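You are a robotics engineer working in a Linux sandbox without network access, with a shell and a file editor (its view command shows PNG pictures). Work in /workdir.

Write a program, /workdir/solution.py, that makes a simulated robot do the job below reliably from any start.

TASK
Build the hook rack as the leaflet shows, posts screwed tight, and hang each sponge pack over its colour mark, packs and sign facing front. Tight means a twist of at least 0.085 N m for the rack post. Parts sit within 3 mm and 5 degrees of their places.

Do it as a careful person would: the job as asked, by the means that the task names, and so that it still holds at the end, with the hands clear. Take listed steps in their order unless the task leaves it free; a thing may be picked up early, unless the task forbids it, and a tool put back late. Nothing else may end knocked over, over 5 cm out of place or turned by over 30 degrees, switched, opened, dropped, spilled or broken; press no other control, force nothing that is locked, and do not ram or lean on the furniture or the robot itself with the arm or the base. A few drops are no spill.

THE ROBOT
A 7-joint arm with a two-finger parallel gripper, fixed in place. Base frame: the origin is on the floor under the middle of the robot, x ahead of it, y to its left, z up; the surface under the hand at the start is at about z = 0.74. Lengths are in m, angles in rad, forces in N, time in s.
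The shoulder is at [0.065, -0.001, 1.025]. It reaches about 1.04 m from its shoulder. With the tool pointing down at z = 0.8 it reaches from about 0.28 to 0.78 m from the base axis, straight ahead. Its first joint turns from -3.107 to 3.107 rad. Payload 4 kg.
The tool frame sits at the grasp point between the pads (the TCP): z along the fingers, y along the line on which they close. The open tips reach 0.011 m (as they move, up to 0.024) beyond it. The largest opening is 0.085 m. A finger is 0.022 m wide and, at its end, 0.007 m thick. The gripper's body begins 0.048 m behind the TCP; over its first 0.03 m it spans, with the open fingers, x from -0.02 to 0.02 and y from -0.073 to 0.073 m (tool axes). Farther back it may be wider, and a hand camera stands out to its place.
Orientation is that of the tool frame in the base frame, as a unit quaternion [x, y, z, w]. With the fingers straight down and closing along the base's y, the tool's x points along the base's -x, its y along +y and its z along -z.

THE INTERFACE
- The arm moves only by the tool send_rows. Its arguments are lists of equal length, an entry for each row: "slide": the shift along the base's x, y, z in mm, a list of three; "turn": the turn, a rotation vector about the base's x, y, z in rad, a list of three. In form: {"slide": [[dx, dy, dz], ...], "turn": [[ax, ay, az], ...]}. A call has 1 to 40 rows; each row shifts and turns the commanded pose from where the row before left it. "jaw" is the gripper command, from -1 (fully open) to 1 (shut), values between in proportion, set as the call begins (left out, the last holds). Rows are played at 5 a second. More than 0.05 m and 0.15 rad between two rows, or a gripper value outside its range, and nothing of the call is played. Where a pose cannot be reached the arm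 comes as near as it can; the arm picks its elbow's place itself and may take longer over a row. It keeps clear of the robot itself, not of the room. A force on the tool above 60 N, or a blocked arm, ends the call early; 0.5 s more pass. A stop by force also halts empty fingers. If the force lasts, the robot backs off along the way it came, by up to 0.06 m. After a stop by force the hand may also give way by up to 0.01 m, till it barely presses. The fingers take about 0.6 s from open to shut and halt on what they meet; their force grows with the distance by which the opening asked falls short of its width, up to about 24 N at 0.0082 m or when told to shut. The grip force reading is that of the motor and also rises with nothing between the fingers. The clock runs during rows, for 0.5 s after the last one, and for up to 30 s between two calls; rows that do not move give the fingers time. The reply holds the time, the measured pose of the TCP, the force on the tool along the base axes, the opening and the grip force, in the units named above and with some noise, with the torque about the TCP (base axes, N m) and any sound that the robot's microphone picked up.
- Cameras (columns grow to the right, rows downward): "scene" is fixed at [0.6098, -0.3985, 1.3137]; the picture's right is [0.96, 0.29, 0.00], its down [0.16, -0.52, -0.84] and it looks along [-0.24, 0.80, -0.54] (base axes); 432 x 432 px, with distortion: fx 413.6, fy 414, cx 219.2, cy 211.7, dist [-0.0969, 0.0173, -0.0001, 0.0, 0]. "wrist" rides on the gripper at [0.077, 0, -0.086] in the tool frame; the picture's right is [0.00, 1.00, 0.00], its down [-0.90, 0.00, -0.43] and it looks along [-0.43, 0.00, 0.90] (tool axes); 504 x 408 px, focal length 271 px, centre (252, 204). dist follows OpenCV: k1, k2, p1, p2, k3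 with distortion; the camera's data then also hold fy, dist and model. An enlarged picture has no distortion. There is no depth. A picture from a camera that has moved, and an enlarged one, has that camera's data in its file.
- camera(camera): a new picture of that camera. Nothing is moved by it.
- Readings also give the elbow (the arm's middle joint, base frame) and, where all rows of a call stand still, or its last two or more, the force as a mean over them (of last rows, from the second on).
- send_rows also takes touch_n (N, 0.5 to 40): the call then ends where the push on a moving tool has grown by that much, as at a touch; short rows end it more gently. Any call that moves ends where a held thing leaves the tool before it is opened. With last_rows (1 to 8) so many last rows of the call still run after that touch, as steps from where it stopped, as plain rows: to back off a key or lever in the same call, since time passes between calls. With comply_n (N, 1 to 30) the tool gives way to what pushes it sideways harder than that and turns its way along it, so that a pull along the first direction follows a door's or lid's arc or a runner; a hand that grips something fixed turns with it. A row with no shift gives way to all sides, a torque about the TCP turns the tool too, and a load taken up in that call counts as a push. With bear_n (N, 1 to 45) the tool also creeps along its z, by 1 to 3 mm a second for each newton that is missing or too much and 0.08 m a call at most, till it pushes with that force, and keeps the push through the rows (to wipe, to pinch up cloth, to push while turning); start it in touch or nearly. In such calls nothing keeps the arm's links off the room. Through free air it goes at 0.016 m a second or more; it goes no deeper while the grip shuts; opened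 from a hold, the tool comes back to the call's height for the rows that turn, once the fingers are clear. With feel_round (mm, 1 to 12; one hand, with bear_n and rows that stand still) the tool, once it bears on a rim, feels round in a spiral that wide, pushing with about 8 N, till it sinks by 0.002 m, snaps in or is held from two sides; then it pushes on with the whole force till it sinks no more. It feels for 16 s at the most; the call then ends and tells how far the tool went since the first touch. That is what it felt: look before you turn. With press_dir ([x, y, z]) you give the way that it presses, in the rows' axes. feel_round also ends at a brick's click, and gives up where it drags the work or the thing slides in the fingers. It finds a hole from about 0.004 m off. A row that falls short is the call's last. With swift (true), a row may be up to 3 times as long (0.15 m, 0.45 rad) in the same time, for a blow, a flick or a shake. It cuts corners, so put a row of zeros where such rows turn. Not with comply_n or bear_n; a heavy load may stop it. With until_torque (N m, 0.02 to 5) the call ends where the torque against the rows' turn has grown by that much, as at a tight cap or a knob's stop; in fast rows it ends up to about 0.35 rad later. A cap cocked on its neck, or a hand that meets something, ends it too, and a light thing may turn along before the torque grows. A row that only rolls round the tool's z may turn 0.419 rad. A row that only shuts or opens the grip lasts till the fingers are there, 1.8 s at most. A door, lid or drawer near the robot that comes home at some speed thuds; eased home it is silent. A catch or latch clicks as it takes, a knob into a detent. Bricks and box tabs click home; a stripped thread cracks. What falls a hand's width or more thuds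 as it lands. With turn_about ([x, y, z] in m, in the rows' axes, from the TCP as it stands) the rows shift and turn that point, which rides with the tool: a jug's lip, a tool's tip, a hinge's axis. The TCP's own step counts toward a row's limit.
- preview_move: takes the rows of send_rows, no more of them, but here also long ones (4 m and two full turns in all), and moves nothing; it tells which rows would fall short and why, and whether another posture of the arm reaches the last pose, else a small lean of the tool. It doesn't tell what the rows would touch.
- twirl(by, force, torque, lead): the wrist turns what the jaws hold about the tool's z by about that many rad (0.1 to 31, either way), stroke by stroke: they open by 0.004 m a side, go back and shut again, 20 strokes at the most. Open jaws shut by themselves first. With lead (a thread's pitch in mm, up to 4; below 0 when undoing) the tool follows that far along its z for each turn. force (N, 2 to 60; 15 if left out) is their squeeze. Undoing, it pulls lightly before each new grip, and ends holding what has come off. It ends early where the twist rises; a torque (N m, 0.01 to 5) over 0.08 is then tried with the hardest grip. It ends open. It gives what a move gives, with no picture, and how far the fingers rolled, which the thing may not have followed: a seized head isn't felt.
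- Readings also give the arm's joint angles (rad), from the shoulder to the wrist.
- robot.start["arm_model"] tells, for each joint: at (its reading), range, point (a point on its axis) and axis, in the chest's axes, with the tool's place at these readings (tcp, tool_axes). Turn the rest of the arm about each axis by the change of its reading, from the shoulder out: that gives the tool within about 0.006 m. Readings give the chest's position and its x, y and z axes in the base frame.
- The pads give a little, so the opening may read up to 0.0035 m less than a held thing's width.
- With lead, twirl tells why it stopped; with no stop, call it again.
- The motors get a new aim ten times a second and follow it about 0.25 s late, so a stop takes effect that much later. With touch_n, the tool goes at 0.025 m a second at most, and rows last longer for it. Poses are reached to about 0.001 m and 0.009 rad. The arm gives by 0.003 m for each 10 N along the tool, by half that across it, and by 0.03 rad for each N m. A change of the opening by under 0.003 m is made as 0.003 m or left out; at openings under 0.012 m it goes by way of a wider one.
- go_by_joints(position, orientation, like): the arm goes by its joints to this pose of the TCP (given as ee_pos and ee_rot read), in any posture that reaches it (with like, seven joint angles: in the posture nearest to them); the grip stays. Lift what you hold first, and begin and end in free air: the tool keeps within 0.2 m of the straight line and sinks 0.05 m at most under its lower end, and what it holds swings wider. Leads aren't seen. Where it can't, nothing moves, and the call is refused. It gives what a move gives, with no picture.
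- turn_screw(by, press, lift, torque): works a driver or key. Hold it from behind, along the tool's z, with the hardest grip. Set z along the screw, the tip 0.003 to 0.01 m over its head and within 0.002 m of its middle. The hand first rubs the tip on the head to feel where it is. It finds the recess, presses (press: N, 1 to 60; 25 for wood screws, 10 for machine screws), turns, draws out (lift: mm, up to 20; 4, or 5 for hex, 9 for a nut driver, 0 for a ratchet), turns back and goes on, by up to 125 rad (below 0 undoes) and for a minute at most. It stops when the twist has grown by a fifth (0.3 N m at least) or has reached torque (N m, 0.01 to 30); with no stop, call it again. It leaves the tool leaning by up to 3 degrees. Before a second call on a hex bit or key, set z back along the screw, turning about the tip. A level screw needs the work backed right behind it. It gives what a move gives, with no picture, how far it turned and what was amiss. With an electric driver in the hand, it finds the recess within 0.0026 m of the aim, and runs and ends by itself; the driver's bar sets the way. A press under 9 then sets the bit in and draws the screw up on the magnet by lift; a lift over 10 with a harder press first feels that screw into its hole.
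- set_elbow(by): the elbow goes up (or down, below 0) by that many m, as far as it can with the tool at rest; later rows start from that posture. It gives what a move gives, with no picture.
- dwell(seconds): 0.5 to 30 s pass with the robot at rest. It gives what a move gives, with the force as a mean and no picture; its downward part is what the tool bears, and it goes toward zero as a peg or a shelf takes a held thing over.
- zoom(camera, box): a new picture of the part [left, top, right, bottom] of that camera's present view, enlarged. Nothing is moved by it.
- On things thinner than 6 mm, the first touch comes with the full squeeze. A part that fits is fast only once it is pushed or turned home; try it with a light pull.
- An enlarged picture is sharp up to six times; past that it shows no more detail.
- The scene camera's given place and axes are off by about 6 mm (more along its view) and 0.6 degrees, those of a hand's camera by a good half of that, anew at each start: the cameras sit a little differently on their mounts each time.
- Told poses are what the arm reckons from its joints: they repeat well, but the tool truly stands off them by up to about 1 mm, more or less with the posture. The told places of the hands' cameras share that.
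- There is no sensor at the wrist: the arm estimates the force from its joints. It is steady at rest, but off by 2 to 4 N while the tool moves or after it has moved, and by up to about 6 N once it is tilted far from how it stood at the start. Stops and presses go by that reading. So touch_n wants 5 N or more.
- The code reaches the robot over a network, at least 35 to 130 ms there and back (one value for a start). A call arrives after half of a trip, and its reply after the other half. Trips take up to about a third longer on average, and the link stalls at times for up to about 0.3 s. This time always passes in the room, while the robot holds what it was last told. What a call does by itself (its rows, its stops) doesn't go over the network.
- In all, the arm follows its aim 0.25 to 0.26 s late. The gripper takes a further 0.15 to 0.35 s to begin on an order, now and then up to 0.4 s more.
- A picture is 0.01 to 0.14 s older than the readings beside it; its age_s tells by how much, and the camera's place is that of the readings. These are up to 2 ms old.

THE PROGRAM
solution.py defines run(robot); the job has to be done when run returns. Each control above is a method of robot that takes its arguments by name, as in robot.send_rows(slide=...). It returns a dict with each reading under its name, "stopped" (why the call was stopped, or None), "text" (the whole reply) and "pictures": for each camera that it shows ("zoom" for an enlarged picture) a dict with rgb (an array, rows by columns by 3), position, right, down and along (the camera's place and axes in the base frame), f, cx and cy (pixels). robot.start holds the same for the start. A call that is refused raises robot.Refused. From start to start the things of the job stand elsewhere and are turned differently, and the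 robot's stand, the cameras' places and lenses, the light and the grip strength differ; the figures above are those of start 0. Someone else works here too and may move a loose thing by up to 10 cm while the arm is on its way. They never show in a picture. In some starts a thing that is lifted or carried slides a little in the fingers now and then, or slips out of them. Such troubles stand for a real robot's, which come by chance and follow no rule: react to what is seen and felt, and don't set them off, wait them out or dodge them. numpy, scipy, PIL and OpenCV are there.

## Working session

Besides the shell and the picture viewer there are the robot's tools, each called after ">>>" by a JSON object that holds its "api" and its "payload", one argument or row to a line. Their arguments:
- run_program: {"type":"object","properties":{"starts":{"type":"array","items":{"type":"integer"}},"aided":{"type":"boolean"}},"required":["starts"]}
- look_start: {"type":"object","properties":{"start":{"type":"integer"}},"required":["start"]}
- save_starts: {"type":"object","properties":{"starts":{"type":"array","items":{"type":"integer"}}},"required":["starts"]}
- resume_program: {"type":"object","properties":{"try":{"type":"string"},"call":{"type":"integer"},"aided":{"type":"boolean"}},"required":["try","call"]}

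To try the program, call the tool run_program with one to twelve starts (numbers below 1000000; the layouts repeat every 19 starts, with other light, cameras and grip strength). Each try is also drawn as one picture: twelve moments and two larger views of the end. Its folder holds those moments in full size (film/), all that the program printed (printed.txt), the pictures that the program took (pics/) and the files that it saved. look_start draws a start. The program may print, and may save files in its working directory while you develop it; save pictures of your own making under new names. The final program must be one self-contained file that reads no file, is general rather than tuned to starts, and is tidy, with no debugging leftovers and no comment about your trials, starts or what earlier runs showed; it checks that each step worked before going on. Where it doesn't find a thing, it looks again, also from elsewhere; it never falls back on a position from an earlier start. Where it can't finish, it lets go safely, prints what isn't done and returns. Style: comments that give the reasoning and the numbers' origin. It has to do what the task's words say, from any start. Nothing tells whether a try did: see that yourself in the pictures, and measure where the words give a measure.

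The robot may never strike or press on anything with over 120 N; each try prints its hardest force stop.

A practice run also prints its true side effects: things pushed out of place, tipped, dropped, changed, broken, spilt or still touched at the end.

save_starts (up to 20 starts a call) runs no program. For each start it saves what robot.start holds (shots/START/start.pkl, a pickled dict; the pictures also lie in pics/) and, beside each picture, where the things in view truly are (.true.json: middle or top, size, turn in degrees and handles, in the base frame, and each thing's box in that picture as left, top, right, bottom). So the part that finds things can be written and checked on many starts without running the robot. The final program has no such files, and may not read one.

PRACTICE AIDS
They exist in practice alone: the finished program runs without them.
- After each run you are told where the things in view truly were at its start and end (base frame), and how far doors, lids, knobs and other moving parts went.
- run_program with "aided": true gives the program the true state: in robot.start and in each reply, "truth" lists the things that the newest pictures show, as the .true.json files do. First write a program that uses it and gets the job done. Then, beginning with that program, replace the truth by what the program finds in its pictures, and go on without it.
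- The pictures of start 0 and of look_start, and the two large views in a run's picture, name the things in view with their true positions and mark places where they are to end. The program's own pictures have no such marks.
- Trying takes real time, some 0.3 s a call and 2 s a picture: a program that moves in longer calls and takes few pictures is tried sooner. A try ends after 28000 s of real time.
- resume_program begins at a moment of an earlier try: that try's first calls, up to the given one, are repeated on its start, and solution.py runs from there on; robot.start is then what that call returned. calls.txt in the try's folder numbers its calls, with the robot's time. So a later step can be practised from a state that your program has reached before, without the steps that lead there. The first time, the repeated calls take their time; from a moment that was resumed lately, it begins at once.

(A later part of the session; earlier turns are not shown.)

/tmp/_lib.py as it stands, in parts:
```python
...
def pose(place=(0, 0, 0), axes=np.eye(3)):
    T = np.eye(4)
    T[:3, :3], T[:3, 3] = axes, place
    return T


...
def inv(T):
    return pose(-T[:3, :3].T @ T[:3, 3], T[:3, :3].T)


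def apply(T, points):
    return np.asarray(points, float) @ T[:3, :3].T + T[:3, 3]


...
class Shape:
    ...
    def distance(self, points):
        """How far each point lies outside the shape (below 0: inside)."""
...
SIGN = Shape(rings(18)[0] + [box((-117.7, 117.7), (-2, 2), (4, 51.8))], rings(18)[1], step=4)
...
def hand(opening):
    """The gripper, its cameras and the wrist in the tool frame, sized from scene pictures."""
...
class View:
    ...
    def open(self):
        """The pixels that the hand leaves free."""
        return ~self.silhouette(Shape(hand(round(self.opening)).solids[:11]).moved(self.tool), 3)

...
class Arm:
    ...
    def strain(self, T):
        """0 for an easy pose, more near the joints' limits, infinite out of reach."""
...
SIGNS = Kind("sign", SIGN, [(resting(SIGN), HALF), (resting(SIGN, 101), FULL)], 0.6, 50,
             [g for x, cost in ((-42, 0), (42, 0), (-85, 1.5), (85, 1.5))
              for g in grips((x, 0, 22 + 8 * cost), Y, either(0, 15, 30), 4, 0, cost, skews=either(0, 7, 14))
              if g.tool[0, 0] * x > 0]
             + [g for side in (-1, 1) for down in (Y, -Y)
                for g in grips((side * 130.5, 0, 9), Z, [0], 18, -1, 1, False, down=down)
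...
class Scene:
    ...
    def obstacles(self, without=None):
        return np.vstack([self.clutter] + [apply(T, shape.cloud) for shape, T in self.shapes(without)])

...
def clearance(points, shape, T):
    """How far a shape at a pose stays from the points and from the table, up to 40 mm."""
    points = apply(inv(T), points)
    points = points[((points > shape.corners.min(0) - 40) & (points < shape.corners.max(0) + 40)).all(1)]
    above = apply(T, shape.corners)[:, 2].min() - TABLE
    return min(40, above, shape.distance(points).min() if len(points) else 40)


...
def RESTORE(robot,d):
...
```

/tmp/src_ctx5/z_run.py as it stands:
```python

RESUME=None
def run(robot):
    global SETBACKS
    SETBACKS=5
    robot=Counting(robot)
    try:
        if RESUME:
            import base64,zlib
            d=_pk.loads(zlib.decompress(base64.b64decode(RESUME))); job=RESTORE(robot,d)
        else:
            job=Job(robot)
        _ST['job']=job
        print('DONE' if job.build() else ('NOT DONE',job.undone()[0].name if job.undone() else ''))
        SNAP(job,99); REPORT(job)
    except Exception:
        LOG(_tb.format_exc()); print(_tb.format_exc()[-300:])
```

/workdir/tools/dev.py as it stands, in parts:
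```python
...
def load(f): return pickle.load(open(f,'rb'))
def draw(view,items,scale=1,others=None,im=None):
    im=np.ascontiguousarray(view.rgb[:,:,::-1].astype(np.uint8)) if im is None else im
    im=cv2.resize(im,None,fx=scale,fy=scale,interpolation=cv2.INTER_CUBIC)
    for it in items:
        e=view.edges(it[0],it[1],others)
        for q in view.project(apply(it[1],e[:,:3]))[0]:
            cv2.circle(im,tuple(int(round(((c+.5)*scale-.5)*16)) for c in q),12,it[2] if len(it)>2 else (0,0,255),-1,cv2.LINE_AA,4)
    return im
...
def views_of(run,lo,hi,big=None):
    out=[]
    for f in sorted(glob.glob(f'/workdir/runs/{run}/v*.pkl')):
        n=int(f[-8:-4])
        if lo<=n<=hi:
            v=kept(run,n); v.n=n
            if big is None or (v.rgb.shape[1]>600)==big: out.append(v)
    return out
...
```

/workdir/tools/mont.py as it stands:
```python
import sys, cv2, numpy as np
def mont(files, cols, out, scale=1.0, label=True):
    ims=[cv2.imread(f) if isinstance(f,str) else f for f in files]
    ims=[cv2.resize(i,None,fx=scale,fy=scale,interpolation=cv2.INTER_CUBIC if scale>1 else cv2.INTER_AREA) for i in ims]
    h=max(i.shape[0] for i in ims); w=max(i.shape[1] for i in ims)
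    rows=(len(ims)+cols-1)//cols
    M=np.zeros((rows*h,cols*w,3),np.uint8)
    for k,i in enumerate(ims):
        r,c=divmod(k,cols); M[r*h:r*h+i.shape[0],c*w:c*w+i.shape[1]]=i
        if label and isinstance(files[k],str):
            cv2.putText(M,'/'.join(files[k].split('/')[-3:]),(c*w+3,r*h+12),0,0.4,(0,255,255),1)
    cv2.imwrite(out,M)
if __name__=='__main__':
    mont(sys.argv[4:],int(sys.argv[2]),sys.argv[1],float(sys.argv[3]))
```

View /workdir/runs/021_start2/film.png

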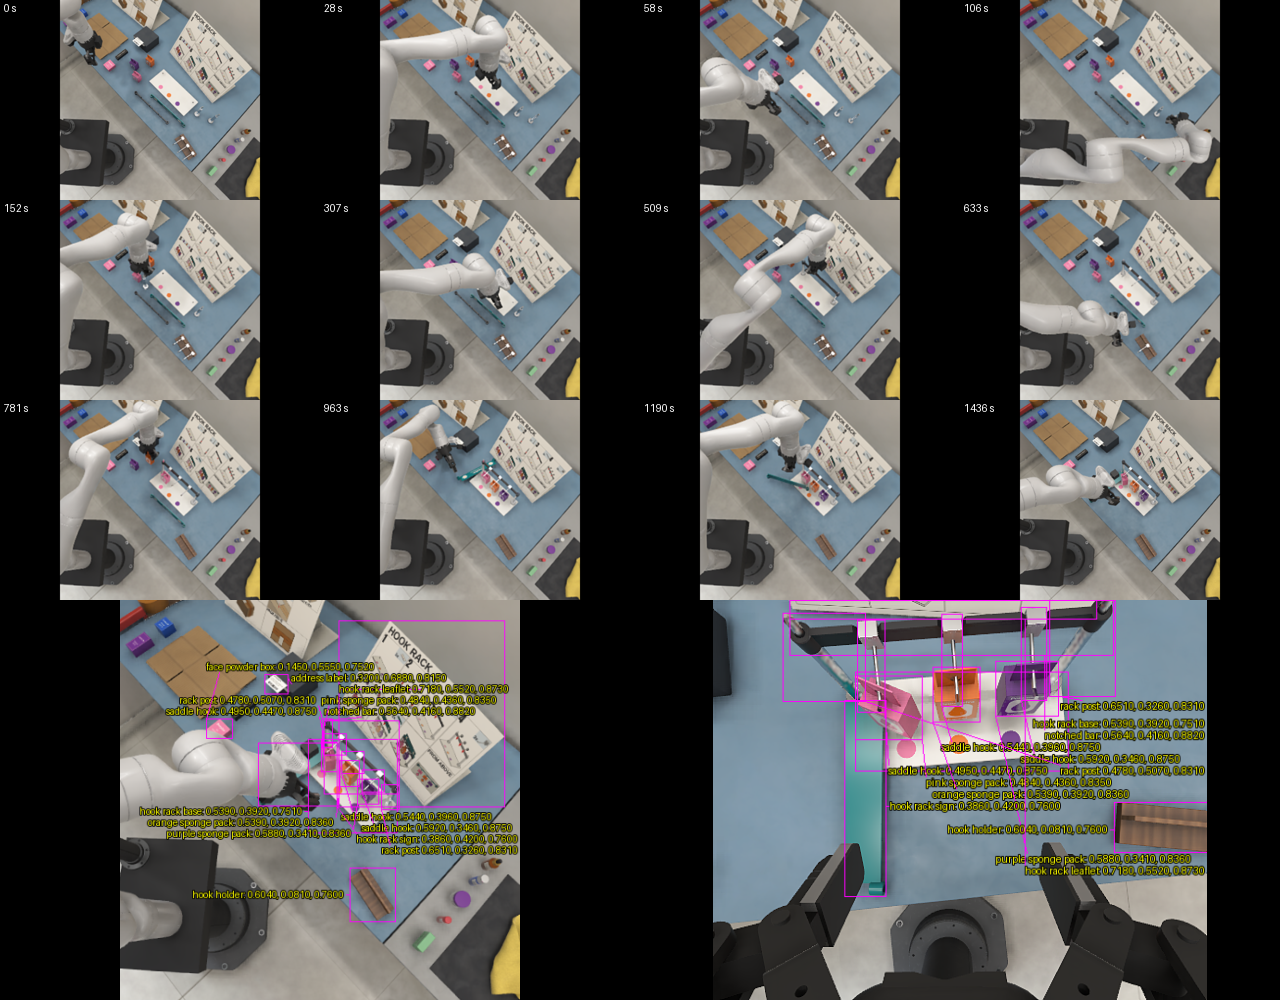

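```bash
cd /workdir && awk -F'[][]' '$2>=530' runs/021_start2/log.txt | cut -c1-200 | grep -v '^\[[0-9]*\] \(elbow\|CHECK.*\(post\|bar\|hook\)\)' | head -50
```

```text
[531] rack [0.02 0.23 0.21] 0.02 0.63
[531] CHECK left pack [-0.3   0.15 -0.85] [ 0.44 -0.06 -0.47] 0.9 0.64 1150.4
[531] CHECK middle pack [ 0.31 -1.41 -0.85] [ 1.45 -0.01  0.3 ] 1.7 0.64 1150.4
[531] CHECK right pack [ 0.45 -1.5  -0.74] [ 1.38 -0.24 -0.35] 1.7 0.67 1150.4
[531] CHECK sign [ 0.32 -0.78  0.17] [5.26 0.65 0.75] 0.9 0.65 1150.4
[531] DRILL 0
[531] plan sign False 0.98 (4, 20, array([ 0.,  0., -1.]), array([688.1 ,   0.  ,   1.48,   1.58]), array([547.79,   0.  ,   0.83,  -1.95]))
[534] hover 15 [564.4 415.8 889.8] yaw -46.2 z[-0.  0.  1.] 0.66
[536] hover 0 [564.3 415.8 889.8] yaw -46.3 z[0. 0. 1.] 0.67
[538] closed 3.8 34.8 [-0.6  1.4  0.6]
[540] hold [-0.06 -0.11 -0.67] [-0.07  0.2  -0.13] 0.75
[542] INJECT sign [-108.  -58.  227.]
[542] stopped [422.1 429.6 965.9] [ 1.3  0.8 -1.2] 16.1 test drop None
[542] TROUBLE the arm stopped: test drop
[554] close sign [386.3 442.4 746.9] yaw 161.0 z[-0.06 -0.01  1.  ] 0.78 [ 0.7  -5.68  6.82]
[554] SNAP 9 4 time 1205.9
[560] close sign [386.4 442.4 747.1] yaw 161.0 z[-0.06 -0.01  1.  ] 0.78 [ 0.07 -0.13  0.2 ]
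[560] plan sign True 0.84 (4, 20, array([ 0.,  0., -1.]), array([552.47,   0.05,   0.81,  -1.25]), array([688.1 ,   0.  ,   1.48,   1.58]))
[563] hover 15 [386.3 442.8 747.1] yaw 161.0 z[-0.06 -0.01  1.  ] 0.72
[565] hover 0 [386.1 443.4 747.1] yaw 160.7 z[-0.06 -0.01  1.  ] 0.74
[567] closed 3.8 34.9 [-0.8  1.   0.3]
[569] hold [-0.01 -0.14 -1.85] [ 0.01 -2.12 -0.18] 0.72
[571] hold [ 0.05 -0.2  -2.04] [ 0.05 -1.89 -0.09] 0.74
[572] rack [-0.11 -0.11  0.08] 0.02 0.67
[574] hold [ 0.05 -0.13 -2.21] [ 0.05 -1.91 -0.01] 0.79
[574] short 3.98 2.91 [0.1 1.7 3.8]
[576] hold [-0.04 -0.18  0.72] [-0.   -2.    0.08] 0.8
[576] pushed 0.55 [-1.3  2.  10.3]
[585] rack [ 0.12 -0.15  0.32] -0.03 0.63
[585] CHECK sign [-0.07 -1.42  0.75] [ 2.41 -0.14 -0.08] 1.6 0.82 1262.8
[591] rack [-0.08 -0.16  0.05] -0.05 0.68
[591] CHECK left pack [-0.49  0.42 -0.92] [ 1.11  0.09 -0.33] 1.1 0.65 1271.2
[591] CHECK middle pack [ 0.32 -1.56 -0.98] [ 1.14 -0.03  0.31] 1.9 0.64 1271.2
[591] CHECK right pack [ 0.51 -1.52 -1.11] [ 1.08 -0.03 -0.43] 2.0 0.67 1271.2
[591] CHECK sign [ 0.11 -0.5  -0.51] [3.91 0.53 0.75] 0.7 0.69 1271.2
[591] DRILL 1
[591] plan sign False 0.99 (4, 20, array([ 0.,  0., -1.]), array([688.44,   0.  ,   1.48,   1.58]), array([547.78,   0.  ,   0.83,  -1.95]))
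[594] hover 15 [564.3 415.5 890.3] yaw -46.3 z[0. 0. 1.] 0.58
[596] hover 0 [564.6 415.6 890.3] yaw -46.1 z[0. 0. 1.] 0.59
[598] closed 3.8 35.0 [-0.4  1.2 -0.5]
[600] hold [-0.08 -0.13 -3.48] [-0.09 -1.9  -0.12] 0.77
[602] INJECT sign [-84. -25. 228.]
[602] stopped [462.9 435.6 967.2] [-0.3  0.1 -0.8] 16.1 test drop None
[602] TROUBLE the arm stopped: test drop
[614] close sign [421.5 412.  745.2] yaw -142.7 z[-0.03  0.09  0.99] 0.19 [-6.74  1.56  5.11]
[614] stock holder603,79,760:0.57 sign386,420,760:0.73
[614] SNAP 9 5 time 1323.5
[620] close sign [401.5 398.8 760. ] yaw -142.7 z[-0.61  0.8   0.  ] 0.74 [-0.1  -0.17  0.45]
[624] plan sign True inf None
[624] plan sign False inf None
```

```bash
cd /workdir && tail -3 runs/021_start2/log.txt | cut -c1-420; grep -h TRUE runs/01[789]*/log.txt | grep -o 'sign\[[^ ]*' | tr '\n' ' '; cat > /tmp/t2.py <<'E'
exec(open('/workdir/tools/dev.py').read())
V=views_of('021_start2',614,625); job=RESTORE(None,load('/workdir/runs/021_start2/snap9_6.pkl')); t=[t for t in job.scene.loose if t.kind is SIGNS][0]
print([v.n for v in V],inv(job.scene.base)@t.pose)
a=[cv2.resize(draw(v,[(SIGN,t.pose)]),(504,408)) for v in V[1:7:2]]
cv2.imwrite('/workdir/view/a.png',np.hstack(a))
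pts=job.scene.obstacles(t)
for g in SIGNS.grips:
    T=t.pose@g.take
    if T[2,2]<-.8 and g.gap<30: print(g.tool[0,3].round(),round(job.arm.strain(T),1),round(clearance(pts,hand(round(g.gap)),T),1),end=' | ')
E
python /tmp/t2.py
```

```text
[652] TROUBLE there is no way to grip the sign
[652] SNAP 99 10 time 1423.6
[654] TRUE bar[0,35,142]y0t4 hook[1,6,135]y0t8 hook[70,6,135]y0t8 hook[-70,7,135]y0t8 pack[-70,-9,95]y-29t2 pack[0,0,96]y0t1 pack[71,0,96]y-1t1 sign[-126,-91,20]y-97t90 post[125,35,91]y167t0 post[-125,36,91]y3t0
sign[0,34,177]y0t2 sign[0,34,176]y0t1 sign[0,34,176]y0t1 sign[0,34,177]y0t3 sign[1,34,177]y0t3 sign[0,34,177]y0t2 sign[0,35,176]y0t1 sign[0,35,176]y0t2 sign[68,-126,26]y15t0 sign[0,33,177]y0t3 sign[-22,-144,26]y4t0 sign[45,-111,27]y-3t7 [614, 616, 617, 619, 620, 622, 624] [[  -0.11   -0.01   -0.99 -100.29]
 [  -0.99   -0.09    0.11  -94.68]
 [  -0.09    1.      0.     20.47]
 [   0.      0.      0.      1.  ]]
-130.0 1.0 -14.8 | -130.0 0.0 -14.8 | -134.0 1.8 -12.7 | -134.0 0.8 -12.7 | 130.0 1.3 -4.3 | 130.0 0.6 -4.3 | 134.0 inf -15.1 | 134.0 inf -15.1 | 
```

View /workdir/view/a.png

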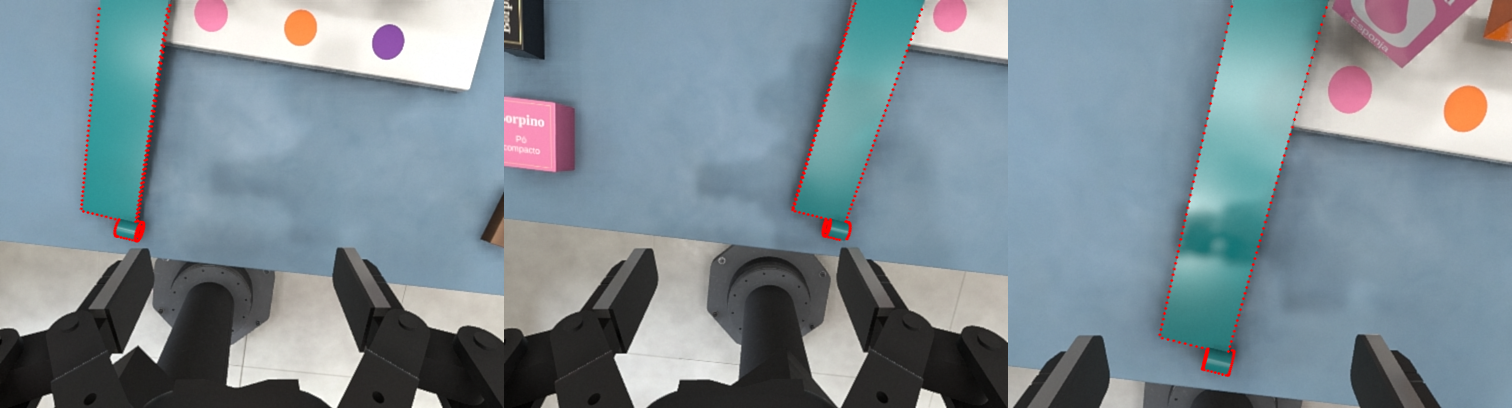

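```bash
cd /workdir && cat > /tmp/t2.py <<'E'
exec(open('/workdir/tools/dev.py').read())
job=RESTORE(None,load('/workdir/runs/021_start2/snap9_6.pkl')); sc=job.scene; t=[t for t in sc.loose if t.kind is SIGNS][0]
for g in SIGNS.grips:
    T=t.pose@g.take
    if T[2,2]<-.8 and g.gap<30 and 129<g.tool[0,3]<131: print(clearance(sc.clutter,hand(26),T), clearance(sc.obstacles(t)[len(sc.clutter):],hand(26),T))
print(SIGN.distance(apply(inv(t.pose),sc.clutter)).min())
E
python /tmp/t2.py
```

```text
-4.268075387453791 9.099324838942266
-4.268075387453791 9.099324838942266
23.36040402582957
```

```bash
cd /workdir && for d in runs/01[6789]_* ; do l=$(grep -h TRUE $d/log.txt 2>/dev/null| tail -1); if echo "$l" | grep -q 'sign\[[-0-9]*,3[345],17'; then echo $d $(echo "$l" | grep -o '\(bar\|hook\|sign\|pack\)\[[^ ]*' | sed 's/\[[-0-9]*,/[/;s/y[-0-9]*t/t/' | tr '\n' ' '); grep -h 'CHECK bar\|pushed' $d/log.txt | cut -c1-90 | tail -3; fi; done
```

```text
runs/017_start0 bar[35,142]t2 hook[7,136]t6 hook[6,136]t6 hook[7,136]t6 pack[2,97]t1 pack[2,97]t1 pack[3,97]t1 sign[34,177]t2
[290] CHECK bar [-0.42  0.23 -0.18] [ 0.72 -0.    0.02] 0.5 0.64 693.0
[527] CHECK bar [ 0.28  2.2  -0.74] [-7.46 -0.61 -0.54] 2.3 0.73 1082.8
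runs/017_start1 bar[34,141]t1 hook[5,136]t5 hook[6,136]t5 hook[5,136]t5 pack[1,98]t1 pack[1,98]t1 pack[2,98]t1 sign[34,176]t1
[191] CHECK bar [0.35 0.18 0.15] [-0.3  -0.03 -0.01] 0.4 0.75 552.8
[479] CHECK bar [-0.07  0.1   0.57] [ 0.99 -0.06  0.05] 0.6 0.65 1059.1
runs/017_start16 bar[35,141]t1 hook[6,136]t5 hook[6,136]t5 hook[5,136]t5 pack[4,98]t1 pack[2,98]t1 pack[2,98]t1 sign[34,176]t1
[170] CHECK bar [-0.22  0.04  0.34] [-1.05 -0.05  0.15] 0.4 0.71 544.4
[420] pushed 5.23 [0.6 0.5 9.1]
[435] CHECK bar [-0.1   0.16  1.06] [ 0.13 -0.08  0.01] 1.1 0.72 1043.1
runs/017_start5 bar[34,142]t3 hook[6,136]t6 hook[6,136]t6 hook[6,136]t6 pack[4,97]t1 pack[2,97]t1 pack[2,97]t1 sign[34,177]t3
[174] CHECK bar [-0.15  0.11 -0.24] [-0.03  0.02 -0.12] 0.3 0.76 510.2
[385] CHECK bar [-0.24 -1.04  2.48] [2.71 0.16 0.04] 2.7 0.7 873.6
runs/017_start6 bar[35,142]t3 hook[5,136]t6 hook[6,136]t6 hook[6,136]t6 pack[2,97]t1 pack[2,97]t1 pack[1,97]t1 sign[34,177]t3
[242] CHECK bar [ 0.19  0.25 -0.11] [ 0.38 -0.16 -0.06] 0.3 0.71 681.5
[454] CHECK bar [ 0.03 -1.1   2.56] [ 3.16 -0.63 -0.22] 2.8 0.71 1038.7
runs/018_start5 bar[35,142]t2 hook[6,136]t6 hook[6,136]t6 hook[6,136]t6 pack[4,97]t1 pack[2,97]t1 pack[2,97]t1 sign[34,177]t2
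[374] pushed 3.13 [-1.9  0.1  7.8]
[389] CHECK bar [-0.05 -0.52  1.58] [ 2.39  0.14 -0.01] 1.7 0.72 875.0
runs/019_start10 bar[35,141]t1 hook[6,136]t5 hook[7,136]t5 hook[6,136]t5 pack[2,98]t1 pack[1,98]t1 pack[3,98]t1 sign[35,176]t1
[213] CHECK bar [ 0.11 -0.1   0.12] [-0.45  0.08  0.02] 0.2 0.75 562.7
[668] pushed 0.44 [-3.   2.   7.6]
[683] CHECK bar [0.03 0.17 0.72] [ 0.87  0.1  -0.03] 0.7 0.66 1392.8
runs/019_start2 bar[35,141]t2 hook[6,136]t5 hook[5,136]t5 hook[7,136]t5 pack[2,97]t1 pack[3,98]t1 pack[3,98]t1 sign[35,176]t2
[172] CHECK bar [ 0.04 -0.13  0.37] [ 0.37 -0.06  0.07] 0.4 0.7 525.7
[396] pushed 0.78 [ 0.4 -0.2  2. ]
[411] CHECK bar [ 0.04 -1.08  2.08] [ 1.92 -0.01 -0.01] 2.3 0.77 917.0
runs/019_start7 bar[35,142]t3 hook[6,136]t6 hook[5,136]t6 hook[6,136]t6 pack[1,97]t1 pack[2,97]t1 pack[2,97]t1 sign[33,177]t3
[151] CHECK bar [-0.28  0.3  -0.32] [-0.49 -0.15 -0.1 ] 0.5 0.69 480.6
[390] pushed 1.48 [-0.6 -4.   5. ]
[405] CHECK bar [-0.08 -0.91  1.89] [2.8  0.25 0.09] 2.1 0.7 885.7
```

```bash
cd /workdir && ls && wc -l src/*.py && cat tools/build.sh && cat src/y_debug.py && cat src/z_run.py
```

```text
cal0.npy
cal17.npy
pics
runs
shots
solution.py
src
start0
tools
view
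    87 src/a_head.py
   135 src/b_shape.py
    78 src/c_models.py
   188 src/d_vision.py
   211 src/e_find.py
   181 src/f_arm.py
   384 src/g_scene.py
   721 src/h_job.py
    65 src/y_debug.py
    26 src/z_run.py
  2076 total
#!/bin/bash
cd /workdir; cat src/[a-z]_*.py > solution.py; python3 -c "import ast;ast.parse(open('solution.py').read())"; wc -l solution.py

import pickle as _pk, traceback as _tb
_ST={'robot':None,'n':0,'truth':[],'views':[]}
INJECT={'sign':1,'max':1}
_RNG=np.random.default_rng()
def desc(T): return f"{T[:3,3].round(1)} yaw {bearing(T[:3,0])/DEG:.1f} z{T[:3,2].round(3)}"
def LOG(*a):
    np.set_printoptions(precision=2,suppress=True,linewidth=200)
    if _ST['robot'] is None: print(*a)
    else: print(f"[{_ST['n']}]",*a,file=open('log.txt','a'))
def MARK(s): LOG('MARK',s)
def KEEP(view,picture):
    if _ST['robot'] is not None:
        _pk.dump(dict(pic={k:v for k,v in picture.items() if k!='rgb'},jpg=cv2.imencode('.png',picture['rgb'])[1],tool=view.tool,opening=view.opening,mount=inv(view.told)@view.camera),open(f"v{_ST['n']:04d}.pkl",'wb'))
def TRUTH(t): return ''
class Counting:
    def __init__(s,r): s.r=r; s.start=r.start; s.Refused=r.Refused; _ST['robot']=r
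    def __getattr__(s,k):
        f=getattr(s.r,k)
        def g(**kw):
            _ST['n']+=1
            job=_ST.get('job')
            if k=='send_rows' and job is not None:
                if job.held is None: _ST['fuse']=None
                elif _ST.get('fuse') is None:
                    _ST['fuse']=int(_RNG.integers(3,45)) if _RNG.random()<INJECT.get(job.held.kind.name,0) and _ST.get('drops',0)<INJECT.get('max',99) else 10**6
                elif 'touch_n' not in kw or job.held.kind is PACKS:
                    n=len(kw['slide'])
                    if n>_ST['fuse'] and n>3:
                        m=max(1,_ST['fuse']); f(slide=kw['slide'][:m],turn=kw['turn'][:m]); _ST['n']+=1
                        r=f(slide=kw['slide'][m:m+3],turn=kw['turn'][m:m+3],jaw=float(1-(job.grip.width+12)/42.5))
                        _ST['fuse']=10**6; _ST['drops']=_ST.get('drops',0)+1
                        LOG('INJECT',job.held.kind.name,apply(inv(job.scene.base),1000*np.array(r['ee_pos'])).round())
                        return dict(r,stopped='test drop')
                    _ST['fuse']-=n
            return f(**kw)
        return g
def SNAP(job,i):
    K={k.name:k for k,_ in STOCK}
    def th(t): return (t.kind.name,t.pose,t.score,t.colour,t.faced)
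    s=job.scene; a=job.arm
    d=dict(n=_ST['n'],i=i,base=s.base,leaflet=s.leaflet,loose=[th(t) for t in s.loose],fitted={k:th(t) for k,t in s.fitted.items()},clutter=s.clutter.astype(np.float16),tc=s.table_colour,marks=job.mark_colours,ground=s.ground,strangers=s.strangers.astype(np.float16),
           arm={k:getattr(a,k) for k in ('shoulder','upper','fore','wrist','mount','lens')})
    _pk.dump(d,open(f'snap{i}_{job.setbacks}.pkl' if job.setbacks else f'snap{i}.pkl','wb')); LOG('SNAP',i,job.setbacks,'time',a.reply['time_s'])
def RESTORE(robot,d):
    K={k.name:k for k,_ in STOCK}
    def th(x):
        t=Thing(K[x[0]],x[1],x[2]); t.colour=x[3]; t.faced=x[4] if len(x)>4 else t.faced; return t
    job=Job.__new__(Job); a=Arm.__new__(Arm); a.robot=job.robot=robot; a.__dict__.update(d['arm']); job.arm=a
    job.held=job.grip=job.hold=None; job.surveyed=True; job.setbacks=0; _ST['n']=d['n']
    if robot is not None:
        a.note(robot.send_rows(slide=[[0,0,0]],turn=[[0,0,0]])); a.whole=View(robot.camera(camera='wrist')['pictures']['wrist']); a.size=np.array([504,408])
    s=job.scene=Scene(d['base']); s.leaflet=d['leaflet']; s.loose=[th(x) for x in d['loose']]; s.fitted={k:th(x) for k,x in d['fitted'].items()}
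    s.clutter=d['clutter'].astype(float); s.table_colour=d['tc']; job.mark_colours=d['marks']
    s.strangers=d.get('strangers',d['clutter']).astype(float)
    if 'ground' in d: s.ground=d['ground']
    else: s.note_ground(np.zeros((0,3)))
    return job
def REPORT(job):
    job.look_from(apply(job.scene.base,(0,0,100)),-170,0,260,35)
    r=job.robot.camera(camera='wrist'); T=r.get('truth') or []; job.arm.view(r['pictures']['wrist'])
    b=[t for t in T if t['name']=='hook rack base']
    if not b: return
    B=pose(1000*np.array(b[0]['centre'])-11*Z)@turn(Z*b[0]['yaw']*DEG)
    LOG('TRUE',*[f"{t['name'].split()[-1]}{apply(inv(B),1000*np.array(t['centre'])).round().astype(int).tolist()}y{wrap((t['yaw']-b[0]['yaw'])*DEG)/DEG:.0f}t{t.get('tilt')}".replace(' ','') for t in T if t['name'].split()[-1] in ('hook','pack','sign','bar','post')])

RESUME=None
DRILL=('sign',4)
def run(robot):
    global SETBACKS
    SETBACKS=5
    robot=Counting(robot)
    try:
        if RESUME:
            import base64,zlib
            d=_pk.loads(zlib.decompress(base64.b64decode(RESUME))); job=RESTORE(robot,d)
        else:
            job=Job(robot)
        _ST['job']=job
        ok=job.build()
        for k in range(DRILL[1] if DRILL else 0):
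            if not ok: break
            LOG('DRILL',k); _ST['drops']=0
            thing=job.scene.fitted.pop(DRILL[0]); job.scene.loose.append(thing)
            try: job.park(thing)
            except Trouble as t: LOG('TROUBLE',t); job.setbacks+=1
            ok=job.build()
        print('DONE' if ok else ('NOT DONE',job.undone()[0].name if job.undone() else ''))
        SNAP(job,99); REPORT(job)
    except Exception:
        LOG(_tb.format_exc()); print(_tb.format_exc()[-300:])
```

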